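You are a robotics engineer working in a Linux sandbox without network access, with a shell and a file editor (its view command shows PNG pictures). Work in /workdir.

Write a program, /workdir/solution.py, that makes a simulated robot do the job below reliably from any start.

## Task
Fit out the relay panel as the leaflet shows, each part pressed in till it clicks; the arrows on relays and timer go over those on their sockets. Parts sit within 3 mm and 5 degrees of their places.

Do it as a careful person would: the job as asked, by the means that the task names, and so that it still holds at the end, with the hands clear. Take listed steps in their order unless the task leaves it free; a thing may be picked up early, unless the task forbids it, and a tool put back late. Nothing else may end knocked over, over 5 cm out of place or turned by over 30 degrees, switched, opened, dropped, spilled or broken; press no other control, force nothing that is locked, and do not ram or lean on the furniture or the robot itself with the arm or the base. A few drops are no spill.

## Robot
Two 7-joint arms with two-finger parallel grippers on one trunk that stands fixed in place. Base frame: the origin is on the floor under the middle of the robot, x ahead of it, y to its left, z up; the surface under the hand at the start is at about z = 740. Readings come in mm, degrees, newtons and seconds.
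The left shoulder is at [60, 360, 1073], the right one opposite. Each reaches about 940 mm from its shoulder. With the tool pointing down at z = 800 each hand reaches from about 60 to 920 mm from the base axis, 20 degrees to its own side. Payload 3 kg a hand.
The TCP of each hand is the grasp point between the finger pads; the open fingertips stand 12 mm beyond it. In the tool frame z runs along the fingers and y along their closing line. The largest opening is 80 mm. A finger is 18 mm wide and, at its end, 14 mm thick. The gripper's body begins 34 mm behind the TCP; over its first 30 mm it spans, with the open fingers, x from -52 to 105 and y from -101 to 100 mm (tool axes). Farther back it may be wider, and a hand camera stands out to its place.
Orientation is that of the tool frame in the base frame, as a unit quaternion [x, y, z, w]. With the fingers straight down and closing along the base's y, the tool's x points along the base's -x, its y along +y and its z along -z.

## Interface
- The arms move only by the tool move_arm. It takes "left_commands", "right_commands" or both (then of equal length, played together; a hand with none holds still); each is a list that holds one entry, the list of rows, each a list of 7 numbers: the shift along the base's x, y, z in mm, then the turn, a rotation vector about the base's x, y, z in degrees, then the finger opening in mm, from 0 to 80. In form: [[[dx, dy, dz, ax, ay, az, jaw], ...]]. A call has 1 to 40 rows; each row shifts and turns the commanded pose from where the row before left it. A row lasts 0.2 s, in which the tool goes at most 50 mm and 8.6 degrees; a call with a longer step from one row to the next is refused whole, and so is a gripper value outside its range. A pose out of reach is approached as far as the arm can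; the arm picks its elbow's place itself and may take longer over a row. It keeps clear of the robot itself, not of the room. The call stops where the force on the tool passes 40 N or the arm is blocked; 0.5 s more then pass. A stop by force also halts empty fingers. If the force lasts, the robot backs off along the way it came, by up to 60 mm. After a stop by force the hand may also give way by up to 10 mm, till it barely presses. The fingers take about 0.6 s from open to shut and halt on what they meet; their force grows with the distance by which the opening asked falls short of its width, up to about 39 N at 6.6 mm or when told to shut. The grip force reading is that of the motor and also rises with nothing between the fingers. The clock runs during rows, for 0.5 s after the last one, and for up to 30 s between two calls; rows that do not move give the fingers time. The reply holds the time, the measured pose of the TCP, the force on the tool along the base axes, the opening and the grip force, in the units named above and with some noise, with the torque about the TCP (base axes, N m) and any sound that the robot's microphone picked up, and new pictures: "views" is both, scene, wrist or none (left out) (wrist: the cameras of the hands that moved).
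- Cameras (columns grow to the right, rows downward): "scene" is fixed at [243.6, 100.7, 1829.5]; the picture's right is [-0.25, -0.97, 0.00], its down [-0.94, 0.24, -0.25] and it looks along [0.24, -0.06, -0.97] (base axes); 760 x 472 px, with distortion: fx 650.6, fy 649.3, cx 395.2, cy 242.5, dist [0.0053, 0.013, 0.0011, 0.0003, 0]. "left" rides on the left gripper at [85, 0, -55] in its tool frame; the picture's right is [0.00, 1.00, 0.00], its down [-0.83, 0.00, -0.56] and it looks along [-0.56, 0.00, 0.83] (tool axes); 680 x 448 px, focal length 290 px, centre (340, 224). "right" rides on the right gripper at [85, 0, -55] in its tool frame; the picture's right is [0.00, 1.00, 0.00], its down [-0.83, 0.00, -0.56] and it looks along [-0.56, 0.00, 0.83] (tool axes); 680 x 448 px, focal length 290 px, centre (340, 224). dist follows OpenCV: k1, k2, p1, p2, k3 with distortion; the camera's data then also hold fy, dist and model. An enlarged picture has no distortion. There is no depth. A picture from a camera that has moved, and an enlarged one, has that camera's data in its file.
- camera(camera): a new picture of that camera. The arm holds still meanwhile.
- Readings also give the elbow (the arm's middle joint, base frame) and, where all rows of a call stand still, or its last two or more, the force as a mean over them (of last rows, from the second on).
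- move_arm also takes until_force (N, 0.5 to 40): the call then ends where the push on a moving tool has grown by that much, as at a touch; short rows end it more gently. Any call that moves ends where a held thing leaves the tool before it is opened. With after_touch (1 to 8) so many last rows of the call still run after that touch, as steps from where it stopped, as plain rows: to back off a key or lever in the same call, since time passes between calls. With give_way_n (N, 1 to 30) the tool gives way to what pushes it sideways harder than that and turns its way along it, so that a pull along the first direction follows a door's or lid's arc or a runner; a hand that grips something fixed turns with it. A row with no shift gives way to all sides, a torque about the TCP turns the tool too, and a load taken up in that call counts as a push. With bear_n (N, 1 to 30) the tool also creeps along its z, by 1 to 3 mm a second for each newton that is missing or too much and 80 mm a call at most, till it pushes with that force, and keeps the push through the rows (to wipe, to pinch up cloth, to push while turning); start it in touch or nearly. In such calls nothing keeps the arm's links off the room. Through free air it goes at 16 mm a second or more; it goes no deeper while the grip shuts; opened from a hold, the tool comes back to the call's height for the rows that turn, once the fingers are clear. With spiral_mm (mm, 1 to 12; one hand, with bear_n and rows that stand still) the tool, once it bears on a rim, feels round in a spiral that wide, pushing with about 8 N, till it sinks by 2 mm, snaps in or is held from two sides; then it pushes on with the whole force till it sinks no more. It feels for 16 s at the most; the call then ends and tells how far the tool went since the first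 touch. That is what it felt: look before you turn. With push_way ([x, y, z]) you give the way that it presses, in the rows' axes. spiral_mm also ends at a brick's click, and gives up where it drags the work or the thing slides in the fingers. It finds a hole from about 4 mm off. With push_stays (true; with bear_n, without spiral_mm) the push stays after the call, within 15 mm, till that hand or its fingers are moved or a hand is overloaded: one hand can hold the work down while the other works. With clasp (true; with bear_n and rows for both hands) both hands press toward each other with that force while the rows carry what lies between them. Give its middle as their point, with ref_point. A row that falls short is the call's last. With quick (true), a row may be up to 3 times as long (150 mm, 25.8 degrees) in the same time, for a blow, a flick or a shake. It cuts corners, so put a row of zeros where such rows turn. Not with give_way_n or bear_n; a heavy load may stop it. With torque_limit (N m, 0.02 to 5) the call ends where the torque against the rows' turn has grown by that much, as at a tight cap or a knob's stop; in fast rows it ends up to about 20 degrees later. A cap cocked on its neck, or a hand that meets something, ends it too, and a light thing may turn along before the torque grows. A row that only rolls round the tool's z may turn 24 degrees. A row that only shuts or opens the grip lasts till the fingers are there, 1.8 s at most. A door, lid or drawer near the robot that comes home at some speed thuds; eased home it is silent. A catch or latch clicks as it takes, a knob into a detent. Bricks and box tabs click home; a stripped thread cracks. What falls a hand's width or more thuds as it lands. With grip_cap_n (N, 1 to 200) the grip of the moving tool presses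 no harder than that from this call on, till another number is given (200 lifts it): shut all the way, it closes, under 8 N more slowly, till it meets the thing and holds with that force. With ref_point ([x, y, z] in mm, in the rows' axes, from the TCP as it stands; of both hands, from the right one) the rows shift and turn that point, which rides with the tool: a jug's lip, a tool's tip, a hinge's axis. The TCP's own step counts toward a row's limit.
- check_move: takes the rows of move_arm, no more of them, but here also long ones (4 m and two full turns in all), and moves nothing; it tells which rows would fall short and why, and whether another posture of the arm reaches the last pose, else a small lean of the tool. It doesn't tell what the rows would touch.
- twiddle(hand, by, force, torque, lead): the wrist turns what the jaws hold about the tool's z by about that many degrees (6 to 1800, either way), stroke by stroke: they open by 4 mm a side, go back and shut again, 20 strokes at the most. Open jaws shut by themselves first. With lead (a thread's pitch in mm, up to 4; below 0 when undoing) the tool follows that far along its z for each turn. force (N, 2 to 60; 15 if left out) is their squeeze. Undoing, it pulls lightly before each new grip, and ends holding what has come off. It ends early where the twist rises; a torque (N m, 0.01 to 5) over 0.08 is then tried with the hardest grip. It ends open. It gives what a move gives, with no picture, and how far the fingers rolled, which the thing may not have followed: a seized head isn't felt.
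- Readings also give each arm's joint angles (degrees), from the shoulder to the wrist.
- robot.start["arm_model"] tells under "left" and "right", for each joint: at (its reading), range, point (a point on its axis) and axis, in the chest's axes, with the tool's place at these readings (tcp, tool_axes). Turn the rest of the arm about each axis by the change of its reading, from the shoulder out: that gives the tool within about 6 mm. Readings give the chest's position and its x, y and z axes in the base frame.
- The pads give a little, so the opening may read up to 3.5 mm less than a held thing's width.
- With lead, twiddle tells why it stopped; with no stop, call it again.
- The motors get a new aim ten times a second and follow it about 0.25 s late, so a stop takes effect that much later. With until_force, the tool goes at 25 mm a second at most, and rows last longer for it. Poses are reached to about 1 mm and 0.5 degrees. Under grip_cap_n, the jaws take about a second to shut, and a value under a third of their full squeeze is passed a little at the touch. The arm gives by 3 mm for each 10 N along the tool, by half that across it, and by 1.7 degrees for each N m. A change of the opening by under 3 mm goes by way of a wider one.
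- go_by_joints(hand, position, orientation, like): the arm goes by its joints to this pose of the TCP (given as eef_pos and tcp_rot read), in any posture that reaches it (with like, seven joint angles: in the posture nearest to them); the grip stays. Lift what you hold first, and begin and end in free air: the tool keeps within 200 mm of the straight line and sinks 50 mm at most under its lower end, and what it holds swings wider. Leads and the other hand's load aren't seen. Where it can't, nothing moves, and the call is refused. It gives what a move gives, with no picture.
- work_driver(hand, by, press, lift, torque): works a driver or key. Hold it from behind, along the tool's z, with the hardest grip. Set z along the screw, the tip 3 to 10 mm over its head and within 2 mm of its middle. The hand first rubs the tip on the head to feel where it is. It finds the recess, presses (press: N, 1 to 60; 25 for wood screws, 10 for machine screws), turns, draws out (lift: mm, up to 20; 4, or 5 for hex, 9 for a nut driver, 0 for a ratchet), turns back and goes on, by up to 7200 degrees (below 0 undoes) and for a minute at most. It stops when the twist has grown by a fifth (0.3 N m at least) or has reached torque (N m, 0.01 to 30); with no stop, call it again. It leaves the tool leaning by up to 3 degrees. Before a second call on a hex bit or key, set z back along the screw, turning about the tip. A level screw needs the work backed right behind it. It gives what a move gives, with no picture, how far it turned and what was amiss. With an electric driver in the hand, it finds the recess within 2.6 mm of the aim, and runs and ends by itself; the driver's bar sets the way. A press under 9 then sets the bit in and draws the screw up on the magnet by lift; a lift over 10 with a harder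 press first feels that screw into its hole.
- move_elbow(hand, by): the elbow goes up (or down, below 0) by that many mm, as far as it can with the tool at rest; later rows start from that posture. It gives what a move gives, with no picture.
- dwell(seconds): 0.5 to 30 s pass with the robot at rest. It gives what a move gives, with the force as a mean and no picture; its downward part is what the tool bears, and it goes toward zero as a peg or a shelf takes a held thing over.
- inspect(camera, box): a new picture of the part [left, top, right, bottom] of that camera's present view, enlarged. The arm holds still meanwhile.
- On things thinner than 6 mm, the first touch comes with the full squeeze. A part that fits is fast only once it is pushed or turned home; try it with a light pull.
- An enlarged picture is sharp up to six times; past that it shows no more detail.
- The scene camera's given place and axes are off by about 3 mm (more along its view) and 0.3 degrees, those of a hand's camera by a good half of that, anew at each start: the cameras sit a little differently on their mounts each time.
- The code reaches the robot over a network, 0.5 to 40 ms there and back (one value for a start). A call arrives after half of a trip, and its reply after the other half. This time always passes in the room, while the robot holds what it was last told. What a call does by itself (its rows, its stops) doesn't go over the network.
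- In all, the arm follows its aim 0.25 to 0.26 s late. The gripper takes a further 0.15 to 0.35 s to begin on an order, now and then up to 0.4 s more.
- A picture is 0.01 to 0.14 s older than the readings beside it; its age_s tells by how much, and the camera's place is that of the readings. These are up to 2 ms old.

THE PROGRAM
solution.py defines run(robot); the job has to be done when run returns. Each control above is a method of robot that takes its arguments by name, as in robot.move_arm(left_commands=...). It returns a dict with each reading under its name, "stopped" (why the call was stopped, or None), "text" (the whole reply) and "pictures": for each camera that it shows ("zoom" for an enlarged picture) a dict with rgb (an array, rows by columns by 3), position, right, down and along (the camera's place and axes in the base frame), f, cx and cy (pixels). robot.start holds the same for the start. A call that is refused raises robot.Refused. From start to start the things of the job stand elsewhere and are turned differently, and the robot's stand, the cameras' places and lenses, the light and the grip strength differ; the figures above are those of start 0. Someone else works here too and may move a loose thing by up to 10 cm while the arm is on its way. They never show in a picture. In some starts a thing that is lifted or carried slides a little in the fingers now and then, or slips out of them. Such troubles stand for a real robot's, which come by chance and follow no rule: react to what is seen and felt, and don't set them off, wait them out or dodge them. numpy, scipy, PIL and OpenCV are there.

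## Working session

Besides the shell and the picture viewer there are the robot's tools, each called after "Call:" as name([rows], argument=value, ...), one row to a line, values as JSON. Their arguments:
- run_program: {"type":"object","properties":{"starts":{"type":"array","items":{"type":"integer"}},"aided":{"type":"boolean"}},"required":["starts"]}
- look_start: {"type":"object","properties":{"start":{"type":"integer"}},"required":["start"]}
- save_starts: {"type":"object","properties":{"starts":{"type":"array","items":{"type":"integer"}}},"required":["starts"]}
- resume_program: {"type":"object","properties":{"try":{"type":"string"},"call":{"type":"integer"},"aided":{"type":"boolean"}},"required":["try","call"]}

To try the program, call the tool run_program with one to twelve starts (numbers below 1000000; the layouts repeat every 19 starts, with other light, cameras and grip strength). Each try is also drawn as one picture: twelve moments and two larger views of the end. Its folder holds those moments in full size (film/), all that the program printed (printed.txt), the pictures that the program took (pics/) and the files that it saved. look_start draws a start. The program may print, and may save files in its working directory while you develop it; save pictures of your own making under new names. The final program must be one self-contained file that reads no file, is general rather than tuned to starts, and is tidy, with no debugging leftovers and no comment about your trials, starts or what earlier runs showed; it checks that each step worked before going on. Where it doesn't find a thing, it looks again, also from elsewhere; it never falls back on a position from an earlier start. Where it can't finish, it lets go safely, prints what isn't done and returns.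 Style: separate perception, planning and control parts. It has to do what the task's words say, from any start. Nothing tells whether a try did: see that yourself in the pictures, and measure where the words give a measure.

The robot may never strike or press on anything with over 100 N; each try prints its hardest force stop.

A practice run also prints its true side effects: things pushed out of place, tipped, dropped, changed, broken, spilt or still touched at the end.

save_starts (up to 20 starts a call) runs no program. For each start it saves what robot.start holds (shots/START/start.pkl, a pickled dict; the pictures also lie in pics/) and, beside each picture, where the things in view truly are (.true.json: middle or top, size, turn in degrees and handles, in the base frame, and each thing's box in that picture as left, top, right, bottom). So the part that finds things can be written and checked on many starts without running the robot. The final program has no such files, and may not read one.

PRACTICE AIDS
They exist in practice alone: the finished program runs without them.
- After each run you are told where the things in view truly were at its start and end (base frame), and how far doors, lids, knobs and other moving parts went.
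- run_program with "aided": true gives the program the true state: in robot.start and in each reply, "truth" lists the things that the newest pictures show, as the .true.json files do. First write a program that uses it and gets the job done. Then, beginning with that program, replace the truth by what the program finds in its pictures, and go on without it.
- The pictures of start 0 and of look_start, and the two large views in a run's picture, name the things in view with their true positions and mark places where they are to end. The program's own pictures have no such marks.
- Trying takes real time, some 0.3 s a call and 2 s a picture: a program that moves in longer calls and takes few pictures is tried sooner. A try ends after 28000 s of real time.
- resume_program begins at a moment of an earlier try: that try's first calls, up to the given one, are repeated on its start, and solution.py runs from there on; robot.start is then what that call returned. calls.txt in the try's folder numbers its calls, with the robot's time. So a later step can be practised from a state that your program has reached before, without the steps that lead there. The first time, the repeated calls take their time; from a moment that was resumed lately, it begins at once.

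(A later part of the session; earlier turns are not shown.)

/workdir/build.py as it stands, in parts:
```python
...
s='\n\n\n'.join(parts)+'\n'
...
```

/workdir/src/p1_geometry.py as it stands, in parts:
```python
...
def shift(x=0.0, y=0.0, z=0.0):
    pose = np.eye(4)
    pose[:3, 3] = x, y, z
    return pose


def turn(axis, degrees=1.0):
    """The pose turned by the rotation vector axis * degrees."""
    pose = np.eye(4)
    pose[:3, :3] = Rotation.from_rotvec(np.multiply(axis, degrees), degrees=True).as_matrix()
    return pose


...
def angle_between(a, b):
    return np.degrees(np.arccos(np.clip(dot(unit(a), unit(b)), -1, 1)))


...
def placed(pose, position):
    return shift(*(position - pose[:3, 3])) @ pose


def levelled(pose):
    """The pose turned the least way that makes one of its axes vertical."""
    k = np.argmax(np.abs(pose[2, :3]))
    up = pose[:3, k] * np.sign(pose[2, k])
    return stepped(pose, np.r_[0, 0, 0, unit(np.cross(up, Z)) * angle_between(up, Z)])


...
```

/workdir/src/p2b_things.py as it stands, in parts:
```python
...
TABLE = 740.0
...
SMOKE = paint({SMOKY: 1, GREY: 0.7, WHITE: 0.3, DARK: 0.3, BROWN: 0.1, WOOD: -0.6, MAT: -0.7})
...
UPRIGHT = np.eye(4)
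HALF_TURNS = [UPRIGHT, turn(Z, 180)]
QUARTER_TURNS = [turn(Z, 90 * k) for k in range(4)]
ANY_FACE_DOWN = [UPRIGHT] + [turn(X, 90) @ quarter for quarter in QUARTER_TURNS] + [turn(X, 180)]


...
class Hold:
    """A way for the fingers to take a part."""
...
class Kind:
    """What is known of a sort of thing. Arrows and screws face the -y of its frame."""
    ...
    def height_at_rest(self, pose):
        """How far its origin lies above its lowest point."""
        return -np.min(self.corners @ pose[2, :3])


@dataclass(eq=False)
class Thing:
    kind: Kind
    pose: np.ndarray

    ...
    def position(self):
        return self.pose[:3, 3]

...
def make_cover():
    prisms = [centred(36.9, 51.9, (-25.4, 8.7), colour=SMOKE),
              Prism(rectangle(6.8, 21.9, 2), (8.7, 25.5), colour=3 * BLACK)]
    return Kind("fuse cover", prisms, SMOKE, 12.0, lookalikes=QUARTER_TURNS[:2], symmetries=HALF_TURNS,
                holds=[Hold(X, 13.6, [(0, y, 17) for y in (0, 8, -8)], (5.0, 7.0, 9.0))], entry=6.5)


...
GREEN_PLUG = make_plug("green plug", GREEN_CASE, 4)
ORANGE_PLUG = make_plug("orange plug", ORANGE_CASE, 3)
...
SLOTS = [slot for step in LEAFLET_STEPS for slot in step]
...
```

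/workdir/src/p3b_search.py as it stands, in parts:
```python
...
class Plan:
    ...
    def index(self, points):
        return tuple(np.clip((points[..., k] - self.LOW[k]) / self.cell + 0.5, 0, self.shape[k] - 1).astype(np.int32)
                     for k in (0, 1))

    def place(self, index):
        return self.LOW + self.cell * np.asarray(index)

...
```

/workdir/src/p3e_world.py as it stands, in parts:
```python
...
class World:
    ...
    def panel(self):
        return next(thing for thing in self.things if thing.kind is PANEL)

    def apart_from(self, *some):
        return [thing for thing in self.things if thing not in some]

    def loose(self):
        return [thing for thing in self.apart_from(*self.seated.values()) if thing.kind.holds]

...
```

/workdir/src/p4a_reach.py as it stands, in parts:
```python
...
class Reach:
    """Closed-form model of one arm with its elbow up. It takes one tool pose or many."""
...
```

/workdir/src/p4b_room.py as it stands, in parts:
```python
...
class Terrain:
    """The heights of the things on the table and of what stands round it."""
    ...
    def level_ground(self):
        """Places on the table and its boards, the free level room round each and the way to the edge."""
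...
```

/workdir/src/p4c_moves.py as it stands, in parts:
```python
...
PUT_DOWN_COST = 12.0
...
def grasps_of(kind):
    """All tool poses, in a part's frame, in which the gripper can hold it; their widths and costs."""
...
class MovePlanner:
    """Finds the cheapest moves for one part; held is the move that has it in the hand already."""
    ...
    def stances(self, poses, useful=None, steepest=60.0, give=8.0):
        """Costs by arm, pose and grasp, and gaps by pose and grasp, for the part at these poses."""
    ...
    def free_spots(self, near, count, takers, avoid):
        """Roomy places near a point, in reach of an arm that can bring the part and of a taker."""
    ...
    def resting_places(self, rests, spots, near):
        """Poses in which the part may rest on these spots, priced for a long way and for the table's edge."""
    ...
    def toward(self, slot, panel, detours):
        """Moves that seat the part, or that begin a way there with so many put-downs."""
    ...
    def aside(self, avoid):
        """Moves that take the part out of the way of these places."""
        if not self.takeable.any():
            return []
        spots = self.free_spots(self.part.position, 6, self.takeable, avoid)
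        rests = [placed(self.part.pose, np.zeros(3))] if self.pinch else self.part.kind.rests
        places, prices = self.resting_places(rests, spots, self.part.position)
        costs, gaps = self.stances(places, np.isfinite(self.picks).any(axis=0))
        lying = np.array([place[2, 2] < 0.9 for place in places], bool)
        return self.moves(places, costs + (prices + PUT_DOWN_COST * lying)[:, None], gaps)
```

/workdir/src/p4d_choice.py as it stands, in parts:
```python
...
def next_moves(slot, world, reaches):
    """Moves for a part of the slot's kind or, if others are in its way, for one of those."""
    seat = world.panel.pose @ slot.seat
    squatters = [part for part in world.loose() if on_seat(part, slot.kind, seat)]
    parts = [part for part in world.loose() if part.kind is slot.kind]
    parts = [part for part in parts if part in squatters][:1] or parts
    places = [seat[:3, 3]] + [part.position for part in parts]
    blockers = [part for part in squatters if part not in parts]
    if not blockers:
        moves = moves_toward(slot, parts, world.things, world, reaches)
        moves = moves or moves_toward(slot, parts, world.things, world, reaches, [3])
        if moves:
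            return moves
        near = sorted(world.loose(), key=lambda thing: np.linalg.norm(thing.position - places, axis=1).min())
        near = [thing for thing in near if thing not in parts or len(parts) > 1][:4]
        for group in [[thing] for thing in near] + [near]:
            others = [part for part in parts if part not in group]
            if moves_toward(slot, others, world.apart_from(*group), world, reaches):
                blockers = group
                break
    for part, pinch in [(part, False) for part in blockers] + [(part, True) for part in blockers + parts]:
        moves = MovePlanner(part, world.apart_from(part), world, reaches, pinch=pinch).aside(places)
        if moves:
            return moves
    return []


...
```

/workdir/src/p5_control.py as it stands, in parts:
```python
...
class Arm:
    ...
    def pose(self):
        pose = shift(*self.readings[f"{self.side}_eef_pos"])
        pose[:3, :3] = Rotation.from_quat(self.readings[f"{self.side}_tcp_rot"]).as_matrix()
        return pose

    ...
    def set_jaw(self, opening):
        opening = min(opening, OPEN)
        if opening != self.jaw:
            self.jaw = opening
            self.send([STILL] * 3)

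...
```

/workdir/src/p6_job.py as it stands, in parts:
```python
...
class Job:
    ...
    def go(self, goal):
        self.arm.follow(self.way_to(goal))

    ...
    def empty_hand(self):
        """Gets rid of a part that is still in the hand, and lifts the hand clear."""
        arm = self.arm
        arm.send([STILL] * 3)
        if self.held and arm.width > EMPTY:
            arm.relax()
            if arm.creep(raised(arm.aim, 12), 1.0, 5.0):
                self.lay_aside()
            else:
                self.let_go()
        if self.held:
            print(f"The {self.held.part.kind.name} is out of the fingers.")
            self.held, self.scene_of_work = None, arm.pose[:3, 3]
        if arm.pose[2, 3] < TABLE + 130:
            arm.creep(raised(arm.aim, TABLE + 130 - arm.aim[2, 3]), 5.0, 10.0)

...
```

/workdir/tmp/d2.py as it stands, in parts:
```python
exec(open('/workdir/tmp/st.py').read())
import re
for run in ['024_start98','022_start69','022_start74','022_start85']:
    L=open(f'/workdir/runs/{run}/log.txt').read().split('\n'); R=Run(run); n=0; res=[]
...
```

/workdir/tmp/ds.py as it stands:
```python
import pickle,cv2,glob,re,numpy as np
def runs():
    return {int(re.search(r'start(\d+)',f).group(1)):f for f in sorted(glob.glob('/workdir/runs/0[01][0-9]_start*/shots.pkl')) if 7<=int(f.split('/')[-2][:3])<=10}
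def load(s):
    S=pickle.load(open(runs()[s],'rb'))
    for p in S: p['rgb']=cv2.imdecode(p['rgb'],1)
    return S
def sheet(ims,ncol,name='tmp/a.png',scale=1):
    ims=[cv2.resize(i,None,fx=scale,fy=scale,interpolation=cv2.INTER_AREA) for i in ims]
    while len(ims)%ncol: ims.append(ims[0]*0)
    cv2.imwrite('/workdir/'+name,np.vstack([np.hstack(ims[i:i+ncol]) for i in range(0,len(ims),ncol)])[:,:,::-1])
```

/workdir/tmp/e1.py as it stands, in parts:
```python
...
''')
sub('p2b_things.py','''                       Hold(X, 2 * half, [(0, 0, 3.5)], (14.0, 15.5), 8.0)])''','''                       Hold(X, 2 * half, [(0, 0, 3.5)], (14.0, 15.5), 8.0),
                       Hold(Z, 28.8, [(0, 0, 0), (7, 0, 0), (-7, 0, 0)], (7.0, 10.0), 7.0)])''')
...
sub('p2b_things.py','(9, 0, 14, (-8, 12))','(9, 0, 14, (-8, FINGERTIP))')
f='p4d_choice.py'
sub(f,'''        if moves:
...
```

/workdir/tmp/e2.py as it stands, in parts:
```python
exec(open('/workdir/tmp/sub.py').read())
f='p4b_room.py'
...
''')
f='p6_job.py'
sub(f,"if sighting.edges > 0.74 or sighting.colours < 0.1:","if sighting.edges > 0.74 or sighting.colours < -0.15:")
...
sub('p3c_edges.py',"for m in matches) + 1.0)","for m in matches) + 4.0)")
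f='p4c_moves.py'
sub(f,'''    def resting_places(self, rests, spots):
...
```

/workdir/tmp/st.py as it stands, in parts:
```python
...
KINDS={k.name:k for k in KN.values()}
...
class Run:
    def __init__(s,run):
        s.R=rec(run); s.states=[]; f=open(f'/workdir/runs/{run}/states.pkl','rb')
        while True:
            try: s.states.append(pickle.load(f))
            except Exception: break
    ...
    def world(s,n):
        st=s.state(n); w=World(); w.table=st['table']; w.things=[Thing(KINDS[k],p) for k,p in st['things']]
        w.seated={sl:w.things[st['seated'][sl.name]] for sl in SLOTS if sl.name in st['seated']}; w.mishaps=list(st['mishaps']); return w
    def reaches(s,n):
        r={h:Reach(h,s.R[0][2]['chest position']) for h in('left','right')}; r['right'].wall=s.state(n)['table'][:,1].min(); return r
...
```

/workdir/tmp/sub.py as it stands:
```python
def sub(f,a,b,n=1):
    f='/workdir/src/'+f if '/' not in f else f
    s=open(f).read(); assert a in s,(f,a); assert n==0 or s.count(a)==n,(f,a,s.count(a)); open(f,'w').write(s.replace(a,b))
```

View /workdir/tmp/m.png

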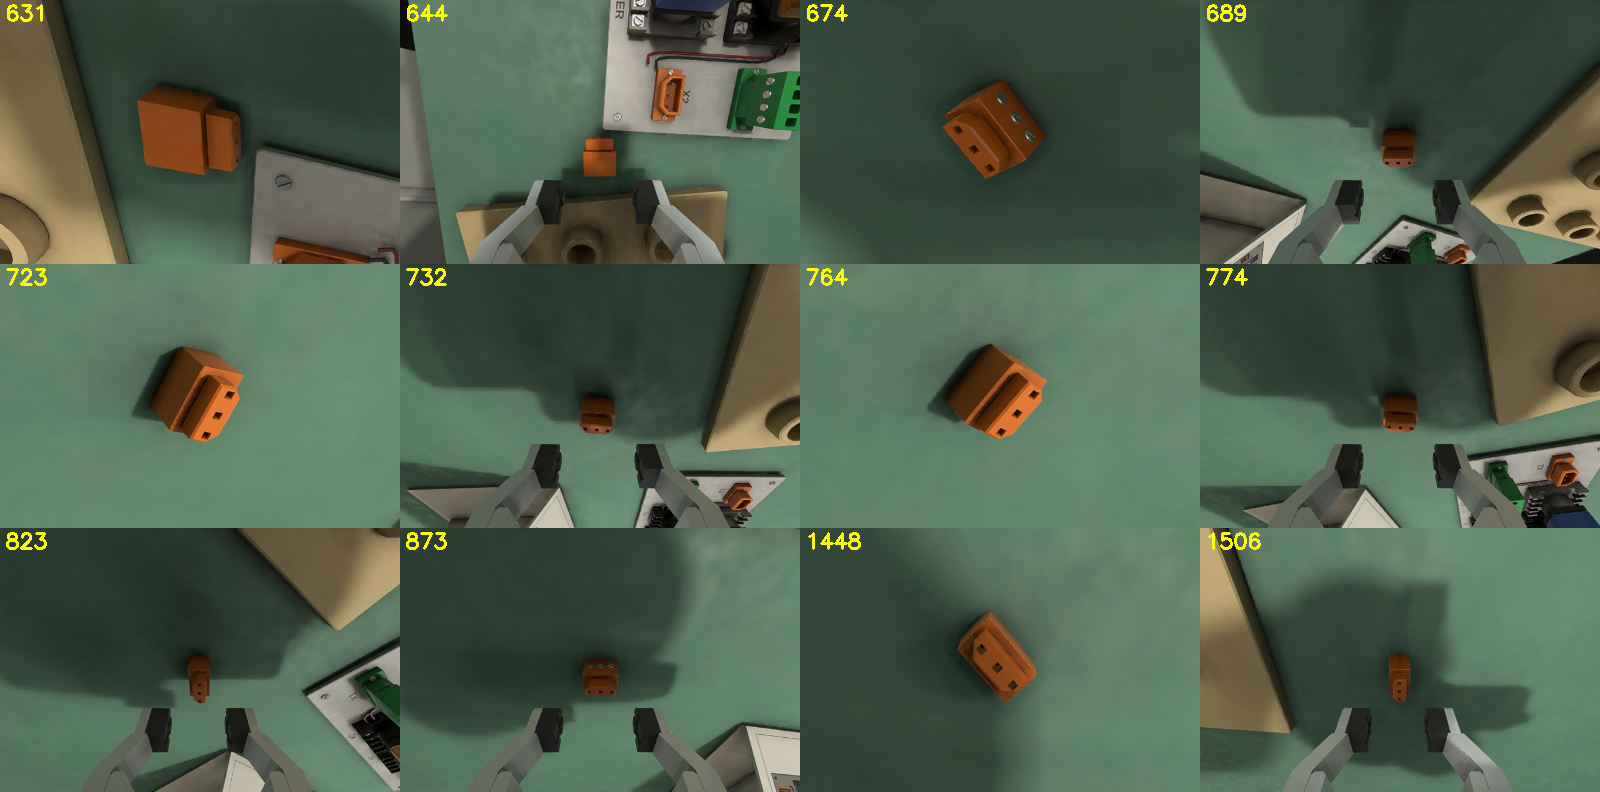

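```bash
cd /workdir; cat tmp/lab.py | head -20; cat > tmp/flip.py <<'E'
# offline: one part left, lying in every way at random places; follow the planner to the seat
exec(open('/workdir/tmp/st.py').read())
import sys,time,glob
names=sys.argv[1].split(','); N=int(sys.argv[2]); seed=int(sys.argv[3]); only=sys.argv[4] if len(sys.argv)>4 else None
rng=np.random.default_rng(seed)
class Light(Run):
    def __init__(s,run):
        s.states=[]; f=open(f'/workdir/runs/{run}/states.pkl','rb')
        while True:
            try: s.states.append(pickle.load(f))
            except Exception: break
runs=[Light(r.split('/')[-1]) for r in sorted(glob.glob('/workdir/runs/02[23]_*'))]
RESTS=dict(zip(['up','side0','side1','side2','side3','down'],ANY_FACE_DOWN))
def face(p): k=np.argmax(np.abs(p[2,:3])); return '+-'[int(p[2,k]<0)]+'xyz'[k]
for name in names:
  kind=KINDS[name.replace('_',' ')]; slot=[s for s in SLOTS if s.kind is kind][-1]
  for rn,rest in RESTS.items():
    if only and rn not in only: continue
    out=[]; t0=time.time()
    for i in range(N):
        R=runs[rng.integers(len(runs))]
        sts=[st for _,st in R.states if slot.name not in st['seated'] and len(st['seated'])==SLOTS.index(slot) and any(k==kind.name for k,_ in st['things'])]
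        if not sts: continue
        w=R.world(sts[0]['n']); w.mishaps=[]; reaches={h:Reach(h,[0,0,1073]) for h in('left','right')}; reaches['right'].wall=w.table[:,1].min()
        part=[p for p in w.loose() if p.kind is kind][0]
        places,free,inland=Terrain(w.apart_from(part),w.table).level_ground()
        ok=(free>0.9*kind.radius)&(np.linalg.norm(places[:,:2]-w.panel.position[:2],axis=1)<330)&(places[:,0]<800)
        sp=places[ok][rng.integers(ok.sum())]; part.pose=shift(sp[0],sp[1],sp[2]+kind.height_at_rest(rest))@turn(Z,rng.uniform(0,360))@rest
        seq=[]
        for k in range(7):
            mv=next_moves(slot,w,reaches)
            if not mv: seq.append('NONE'); break
            m=mv[0]
            if m.slot: break
            seq.append(('P' if m.pinch else '')+('' if m.part is part else 'o')+face(m.goal)); m.part.pose=m.goal
        else: seq.append('LOOP')
        out.append(' '.join(seq)+(f' @{sp[:2].round()}' if 'LOOP' in seq or 'NONE' in seq else ''))
    print(name,rn,face(rest),'%.0fs'%(time.time()-t0),' | '.join(out),flush=True)
E
python3 build.py dev 0 0; export OMP_NUM_THREADS=1; (timeout 500 python3 tmp/flip.py orange_plug,green_plug 4 1 down > tmp/f1.txt 2>&1 &  timeout 500 python3 tmp/flip.py relay,timer 4 1 down > tmp/f2.txt 2>&1; wait); cat tmp/f1.txt tmp/f2.txt
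```

```text
import sys,time; sys.path.insert(0,'/workdir/tmp')
from ds import *
import glob
for f in sorted(glob.glob('/workdir/src/p[0-5]*.py')): exec(compile(open(f).read(),f,'exec'))
cal=pickle.load(open('/workdir/tmp/cal.pkl','rb'))
COL=np.array([[255,0,255],[90,150,120],[230,200,140],[90,60,30],[0,0,0],[120,120,130],[255,255,255],[255,0,0],[255,120,0],[150,100,0],[0,0,255],[0,255,0],[100,140,255]],np.uint8)
KN={'relay panel':PANEL,'cartridge fuse':FUSE,'fuse cover':COVER,'amber relay':RELAY,'blue timer':TIMER,'green terminal plug':GREEN_PLUG,'orange terminal plug':ORANGE_PLUG,'fuse board':BOARDS[0],'relay board':BOARDS[1],'relay panel leaflet':LEAFLET}
def getviews(s,mounted=True):
    S=load(s); tone={h:mat_tone([p for p in S if p['tag']=='survey' and p['hand']==h]) for h in('left','right')}
    for p in S:
        p['view']=View(p,80,tone[p['hand']],cal[s,p['hand']][0] if mounted else np.eye(4)); p['view'].rgb=p['rgb']
    return S
def tpose(t,z=None):
    c=list(t['centre'])
    if z is not None: c[2]=z
    return shift(*c)@turn(Z,t['yaw'])
def draw(view,things,im=None,col=(255,0,255)):
    im=view.rgb.astype(np.uint8).copy() if im is None else im
    for th in things:
        m=EdgeMatch(view,th.kind.shape,th.pose,1)
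2405 lines
relay down -z 216s -y +z | +y +z | +y +z | -y +z
timer down -z 138s +y +z | +y +z | -x +z | -y +z
```

```bash
cd /workdir; cat > tmp/flip1.py <<'E'
src=open('/workdir/tmp/flip.py').read().split('for name in names')[0].replace("names=sys.argv[1].split(','); N=int(sys.argv[2]); seed=int(sys.argv[3]); only=sys.argv[4] if len(sys.argv)>4 else None","seed=0"); exec(src)
import collections
R=Light('024_start98'); kind=ORANGE_PLUG; slot=SLOTS[-1]
st=[st for _,st in R.states if len(st['seated'])==9][0]; w=R.world(st['n']); w.mishaps=[]
reaches={h:Reach(h,[0,0,1073]) for h in('left','right')}; reaches['right'].wall=w.table[:,1].min()
part=w.loose()[0]
for kind in (ORANGE_PLUG,GREEN_PLUG):
  G,W,C=grasps_of(kind); print(kind.name,len(G)); part.kind=kind
  for rest in ANY_FACE_DOWN:
    acc=collections.defaultdict(set)
    for yaw in range(0,360,30):
        part.pose=shift(680,-260,TABLE+kind.height_at_rest(rest))@turn(Z,yaw)@rest
        P=MovePlanner(part,[w.panel],w,reaches)
        for k in np.flatnonzero(np.isfinite(P.picks).any(0)):
            ax='xyz'[np.argmax(np.abs(G[k][:3,1]))]; t=G[k][:3,2]
            acc[ax].add(int(round(angle_between((part.pose@G[k])[:3,2],-Z))))
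    print(face(rest),{a:sorted(v) for a,v in acc.items()})
E
OMP_NUM_THREADS=1 python3 tmp/flip1.py
```

```text
orange plug 1088
+z {'y': [0, 11, 23, 34, 45, 56], 'x': [0, 11, 23, 34, 45, 56]}
+y {'x': [0, 11, 23, 34, 45], 'z': [0, 11, 23]}
+x {'y': [0, 11, 23, 34, 45], 'z': [0, 11, 23, 34, 45, 56]}
-y {'x': [0, 11, 23, 34, 45], 'z': [0, 11, 23]}
-x {'y': [0, 11, 23, 34, 45], 'z': [0, 11, 23, 34, 45, 56]}
-z {'y': [0, 11, 23, 34, 45], 'x': [0, 11, 23, 34, 45]}
green plug 1088
+z {'y': [0, 11, 23, 34, 45, 56], 'x': [0, 11, 23, 34, 45, 56]}
+y {'x': [0, 11, 23, 34, 45], 'z': [0, 11, 23]}
+x {'y': [0, 11, 23, 34, 45, 56], 'z': [0, 11, 23, 34, 45, 56]}
-y {'x': [0, 11, 23, 34, 45], 'z': [0, 11, 23]}
-x {'y': [0, 11, 23, 34, 45, 56], 'z': [0, 11, 23, 34, 45, 56]}
-z {'y': [0, 11, 23, 34, 45], 'x': [0, 11, 23, 34, 45]}
```

```bash
cd /workdir; python3 - <<'E'
s=open('/workdir/tmp/flip1.py').read().split('for kind in (ORANGE_PLUG')[0]
s+='''
rest=turn(X,180)
for yaw in (105,20):
    part.pose=shift(753,-342,TABLE+kind.height_at_rest(rest))@turn(Z,yaw)@rest
    P=MovePlanner(part,w.apart_from(part),w,reaches)
    G=P.grasps; k=np.flatnonzero(np.isfinite(P.picks).any(0))
    print('picks',collections.Counter(('xyz'[np.argmax(np.abs(G[i][:3,1]))],int(round(angle_between((part.pose@G[i])[:3,2],-Z)))) for i in k))
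    steep=[i for i in k if angle_between((part.pose@G[i])[:3,2],-Z)>40]
    for i in steep: print(G[i][:3,3].round(1),G[i][:3,2].round(2),G[i][:3,0].round(2),P.picks[:,i].round(1))
    spots=P.free_spots((part.position+w.panel.position)/2,4,np.array([True,True]),[])
    for r in ANY_FACE_DOWN[1:5]:
        places,prices=P.resting_places([r],spots,part.position); c,g=P.stances(places,np.isfinite(P.picks).any(0))
        print(face(r),'finite',np.isfinite(c+P.picks[:,None]).sum())
    for d in (2,3):
        t=time.time(); m=P.toward(slot,w.panel,d); print(d,len(m),round(time.time()-t))
'''
open('/workdir/tmp/flip2.py','w').write(s)
E
OMP_NUM_THREADS=1 python3 tmp/flip2.py
```

```text
picks Counter({('x', 11): 16, ('y', 11): 12, ('x', 0): 8, ('x', 23): 7, ('y', 0): 6, ('y', 23): 6, ('y', 34): 6, ('y', 45): 2})
[-7.8  0.  -1.8] [0.71 0.   0.71] [ 0.71  0.   -0.71] [inf 3.2]
[ 7.8  0.  -1.8] [-0.71  0.    0.71] [-0.71  0.   -0.71] [inf 3.2]
+y finite 0
+x finite 0
-y finite 0
-x finite 0
2 0 10
3 0 39
picks Counter({('x', 11): 32, ('x', 23): 28, ('x', 34): 21, ('x', 0): 16, ('x', 45): 12, ('y', 11): 6, ('y', 0): 3, ('y', 23): 2})
[ 0.   7.8 -1.8] [ 0.   -0.71  0.71] [ 0.   -0.71 -0.71] [inf 4.1]
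[ 0.   4.9 -2.9] [ 0.   -0.71  0.71] [ 0.   -0.71 -0.71] [inf 3.4]
[ 0.   6.4 -4.4] [ 0.   -0.71  0.71] [ 0.   -0.71 -0.71] [inf 4.1]
[ 0.   7.8 -5.8] [ 0.   -0.71  0.71] [ 0.   -0.71 -0.71] [inf 4.9]
[ 0.  -7.8 -1.8] [0.   0.71 0.71] [ 0.    0.71 -0.71] [inf 3.2]
[ 0.  -4.9 -2.9] [0.   0.71 0.71] [ 0.    0.71 -0.71] [inf 2.6]
[ 0.  -6.4 -4.4] [0.   0.71 0.71] [ 0.    0.71 -0.71] [inf 3.3]
[ 0.  -7.8 -5.8] [0.   0.71 0.71] [ 0.    0.71 -0.71] [inf  4.]
[ 0.   9.9 -6.4] [ 0.   -0.71  0.71] [ 0.   -0.71 -0.71] [ inf 10.7]
[ 0.  11.  -7.5] [ 0.   -0.71  0.71] [ 0.   -0.71 -0.71] [ inf 11.5]
[ 0.  -9.9 -6.4] [0.   0.71 0.71] [ 0.    0.71 -0.71] [inf 9.8]
[  0.  -11.   -7.5] [0.   0.71 0.71] [ 0.    0.71 -0.71] [ inf 10.5]
+y finite 0
+x finite 0
-y finite 0
-x finite 0
2 0 9
3 0 38
```

```bash
cd /workdir; python3 - <<'E'
exec(open('tmp/sub.py').read())
sub('p2b_things.py','''ANY_FACE_DOWN = [UPRIGHT] + [turn(X, 90) @ quarter for quarter in QUARTER_TURNS] + [turn(X, 180)]
''','''ANY_FACE_DOWN = [UPRIGHT] + [turn(X, 90) @ quarter for quarter in QUARTER_TURNS] + [turn(X, 180)]
''')
sub('p2b_things.py','''        return -np.min(self.corners @ pose[2, :3])
''','''        return -np.min(self.corners @ pose[2, :3])

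    def tipped(self):
        """Poses between standing on its head and lying, from which it settles on its side if let go."""
        poses = [turn(X, 22.5) @ rest for rest in self.rests[1:5]]
        return [pose for pose in poses if self.height_at_rest(turn(X, 12) @ pose) > self.height_at_rest(pose)]
''')
sub('p2b_things.py','''    return Kind("fuse cover", prisms, SMOKE, 12.0, lookalikes=QUARTER_TURNS[:2], symmetries=HALF_TURNS,
                holds=[Hold(X, 13.6, [(0, y, 17) for y in (0, 8, -8)], (5.0, 7.0, 9.0))], entry=6.5)
''','''    handle, walls = [(0, y, 17) for y in (0, 8, -8)], [(0, y, -12) for y in (0, 22, -22, 38, -38)]
    return Kind("fuse cover", prisms, SMOKE, 12.0, rests=ANY_FACE_DOWN, lookalikes=QUARTER_TURNS[:2],
                symmetries=HALF_TURNS, entry=6.5,
                holds=[Hold(X, 13.6, handle, (5.0, 7.0, 9.0, 12.0)),
                       Hold(Y, 43.8, handle[:1], (5.0, 7.0, 9.0, 12.0), 8.0),
                       Hold(X, 73.8, walls, (0.0, 5.0), 14.0)])
''')
sub('p4c_moves.py','''        """Moves that take the part out of the way of these places."""
        if not self.takeable.any():
            return []
        spots = self.free_spots(self.part.position, 6, self.takeable, avoid)
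        rests = [placed(self.part.pose, np.zeros(3))] if self.pinch else self.part.kind.rests
        places, prices = self.resting_places(rests, spots, self.part.position)
        costs, gaps = self.stances(places, np.isfinite(self.picks).any(axis=0))
        lying = np.array([place[2, 2] < 0.9 for place in places], bool)
        return self.moves(places, costs + (prices + PUT_DOWN_COST * lying)[:, None], gaps)''',
'''        """Moves that take the part to a free place away from these, and as near upright as can be."""
        if not self.takeable.any():
            return []
        part = self.part
        spots = self.free_spots(part.position, 6, self.takeable, avoid)
        rests = [placed(part.pose, np.zeros(3))] if self.pinch else part.kind.rests + part.kind.tipped()
        places, prices = self.resting_places(rests, spots, part.position)
        costs, gaps = self.stances(places, np.isfinite(self.picks).any(axis=0))
        prices += PUT_DOWN_COST * np.interp([place[2, 2] for place in places], [-1, -0.4, 0, 0.9], [5, 1.5, 1, 0])
        return self.moves(places, costs + prices[:, None], gaps)''')
sub('p4d_choice.py','''    for part, pinch in [(part, False) for part in blockers] + [(part, True) for part in blockers + parts]:
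        moves = MovePlanner(part, world.apart_from(part), world, reaches, pinch=pinch).aside(places)
        if moves:
            return moves
    return []''','''    for pinch, part in itertools.product((False, True), blockers or parts):
        planner = MovePlanner(part, world.apart_from(part), world, reaches, pinch=pinch)
        moves = planner.aside(places if blockers else places[:1])
        if moves:
            return moves
    return []''')
sub('p6_job.py','''            print(f"The {self.held.part.kind.name} is out of the fingers.")
            self.held, self.scene_of_work = None, arm.pose[:3, 3]
''','''            print(f"The {self.held.part.kind.name} is out of the fingers.")
            self.held, self.scene_of_work = None, arm.pose[:3, 3]
            arm.set_jaw(arm.width + 8)  # a thin wall between the pads reads as nothing
''')
E
sed -n '/^def next_moves/,/return \[\]/p' src/p4d_choice.py
```

```text
def next_moves(slot, world, reaches):
    """Moves for a part of the slot's kind or, if others are in its way, for one of those."""
    seat = world.panel.pose @ slot.seat
    squatters = [part for part in world.loose() if on_seat(part, slot.kind, seat)]
    parts = [part for part in world.loose() if part.kind is slot.kind]
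    parts = [part for part in parts if part in squatters][:1] or parts
    places = [seat[:3, 3]] + [part.position for part in parts]
    blockers = [part for part in squatters if part not in parts]
    if not blockers:
        moves = moves_toward(slot, parts, world.things, world, reaches)
        moves = moves or moves_toward(slot, parts, world.things, world, reaches, [3])
        if moves:
            return moves
        near = sorted(world.loose(), key=lambda thing: np.linalg.norm(thing.position - places, axis=1).min())
        near = [thing for thing in near if thing not in parts or len(parts) > 1][:4]
        for group in [[thing] for thing in near] + [near]:
            others = [part for part in parts if part not in group]
            if moves_toward(slot, others, world.apart_from(*group), world, reaches):
                blockers = group
                break
    for pinch, part in itertools.product((False, True), blockers or parts):
        planner = MovePlanner(part, world.apart_from(part), world, reaches, pinch=pinch)
        moves = planner.aside(places if blockers else places[:1])
        if moves:
            return moves
    return []
```

```bash
cd /workdir; python3 - <<'E'
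exec(open('tmp/sub.py').read())
sub('p4d_choice.py','''    for pinch, part in itertools.product((False, True), blockers or parts):
        planner = MovePlanner(part, world.apart_from(part), world, reaches, pinch=pinch)
        moves = planner.aside(places if blockers else places[:1])
        if moves:
            return moves
    return []''','''    for group, avoid in [(blockers, places), (parts, places[:1])]:
        for pinch, part in itertools.product((False, True), group):
            moves = MovePlanner(part, world.apart_from(part), world, reaches, pinch=pinch).aside(avoid)
            if moves:
                return moves
    return []''')
sub('p4d_choice.py','''    """Moves for a part of the slot's kind or, if others are in its way, for one of those."""''',
'''    """Moves for a part of the slot's kind or, if others are in its way, for one of those.

    Where no whole way to the slot is in sight, they only bring the part into a better lie.
    """''')
s=open('tmp/flip.py').read().replace("m.part.pose=m.goal\n","g=levelled(m.goal); g[2,3]+=kind.height_at_rest(g)-kind.height_at_rest(m.goal); m.part.pose=g if not m.pinch else m.goal\n").replace("+face(m.goal))","+face(m.goal)+'t'*int(np.abs(m.goal[2,:3]).max()<0.99))")
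open('tmp/flip.py','w').write(s)
E
export OMP_NUM_THREADS=1; (timeout 560 python3 tmp/flip.py fuse_cover 3 1 up,side0,side1,down > tmp/f1.txt 2>&1 &  timeout 560 python3 tmp/flip.py orange_plug,green_plug 2 1 down > tmp/f2.txt 2>&1; wait); cat tmp/f1.txt tmp/f2.txt
```

```text
fuse_cover up +z 2s  |  | 
fuse_cover side0 +y 20s +y +z | +z | +z
fuse_cover side1 +x 20s +z | +z | +z
fuse_cover down -z 78s -z -y +z | +y +z | +y +z
orange_plug down -z 162s -z +y +z | -z -y +z
green_plug down -z 97s +y +z | -z +x +z
```

```bash
cd /workdir; ls; wc -l src/p*.py; cat build.py; ls tmp | head -100; ls runs | tail -30
```

```text
__pycache__
build.py
dev.py
devlib.py
pics
runs
shots
solution.py
src
start0
tmp
    17 src/p0_head.py
    80 src/p1_geometry.py
   160 src/p2a_shapes.py
   242 src/p2b_things.py
   129 src/p3a_view.py
   156 src/p3b_search.py
   120 src/p3c_edges.py
   106 src/p3d_find.py
   138 src/p3e_world.py
   132 src/p4a_reach.py
   129 src/p4b_room.py
   219 src/p4c_moves.py
    51 src/p4d_choice.py
   158 src/p5_control.py
   425 src/p6_job.py
  2262 total
import glob,sys,pickle,base64
parts=[open(f).read().rstrip('\n') for f in sorted(glob.glob('/workdir/src/p*.py'))]
s='\n\n\n'.join(parts)+'\n'
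a=sys.argv+[0,0,0,0,0]
if 'dev' in sys.argv:
    s+=f'\nINJECT, SEED = {a[2]}, {a[3]}\n'+open('/workdir/tmp/hook.py').read()
    if a[4]:
        f=open(f'/workdir/runs/{a[4]}/states.pkl','rb'); S=[]
        while True:
            try: S.append(pickle.load(f))
            except Exception: break
        print([(k,st['n']) for k,st in S if abs(st['n']-int(a[5]))<60])
        st=[st for k,st in S if st['n']<=int(a[5])][-1]; print('state of call',st['n'])
        s+=f'\nimport base64\nST = pickle.loads(base64.b64decode({base64.b64encode(pickle.dumps(st))!r}))\n'+'''
def _prepare(job):
    K = {k.name: k for kinds, _ in INVENTORY for k in kinds}; w = job.world
    w.table = ST['table']; w.things = [Thing(K[k], p) for k, p in ST['things']]
    w.seated = {sl: w.things[ST['seated'][sl.name]] for sl in SLOTS if sl.name in ST['seated']}
    job.reaches['right'].wall = w.table[:, 1].min()
    for h, arm in job.arms.items():
        arm.mount, arm.tone, arm.camera_offsets = ST['mounts'][h], ST['tones'][h], [ST['offsets'][h]] * 30
        arm.jaw = arm.width
        if gap_between(arm.pose, arm.rest)[0] > 20: job.arm = arm
    job.find_everything()
def _do(job):
    job.prepare()
    for slot in SLOTS:
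        if slot not in job.world.seated: job.fill(slot)
Job.prepare, Job.do = _prepare, _do
'''
open('/workdir/solution.py','w').write(s); compile(s,'solution.py','exec'); print(len(s.splitlines()),'lines')
H.npy
a.png
a1.py
a10.py
a11.py
a2.py
a2b.py
a3.py
a4.py
a4_out.txt
a5.py
a6.py
a7.py
a8.py
a9.py
b.png
ba.py
cal.pkl
cal.py
cal2.py
chk.py
col.pkl
col.py
d1.py
d2.py
ds.py
dump.py
dump2.py
e1.py
e2.py
end025.txt
ends.py
f1.txt
f2.txt
final_v1.py
fitp.py
flip.py
flip1.py
flip2.py
g1.py
geo.py
hook.py
hook_plain.py
inhand.pkl
inhand2.pkl
kin.py
l2.sh
lab.py
lg.sh
m.png
m0.png
m1.png
m2.png
mm.py
mod.py
mont.py
moved.py
o1
o1.txt
o2
o2.txt
off4.npy
panel.pkl
parts.pkl
pm.py
rec.py
src_bak1
src_bak2
src_bak3
src_bak4
st.py
sub.py
sw.py
t1.py
t10.py
t11.py
t12.py
t13.py
t14.py
t15.py
t16.py
t17.py
t18.py
t19.py
t2.py
t3.py
t4.py
t5.py
t6.py
t7.py
t8.py
t9.py
tex.py
tex2.py
v1.py
w0.pkl
w10.pkl
w11.pkl
w12.pkl
w13.pkl
023_start95
023_start96
023_start97
024_start89
024_start98
024_start99
025_start100
025_start101
025_start102
025_start103
025_start104
025_start105
025_start106
025_start107
025_start108
025_start109
025_start110
025_start111
026_start112
026_start113
026_start114
026_start115
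026_start116
026_start117
026_start118
026_start5130
026_start5131
026_start5132
026_start5133
026_start5134
```

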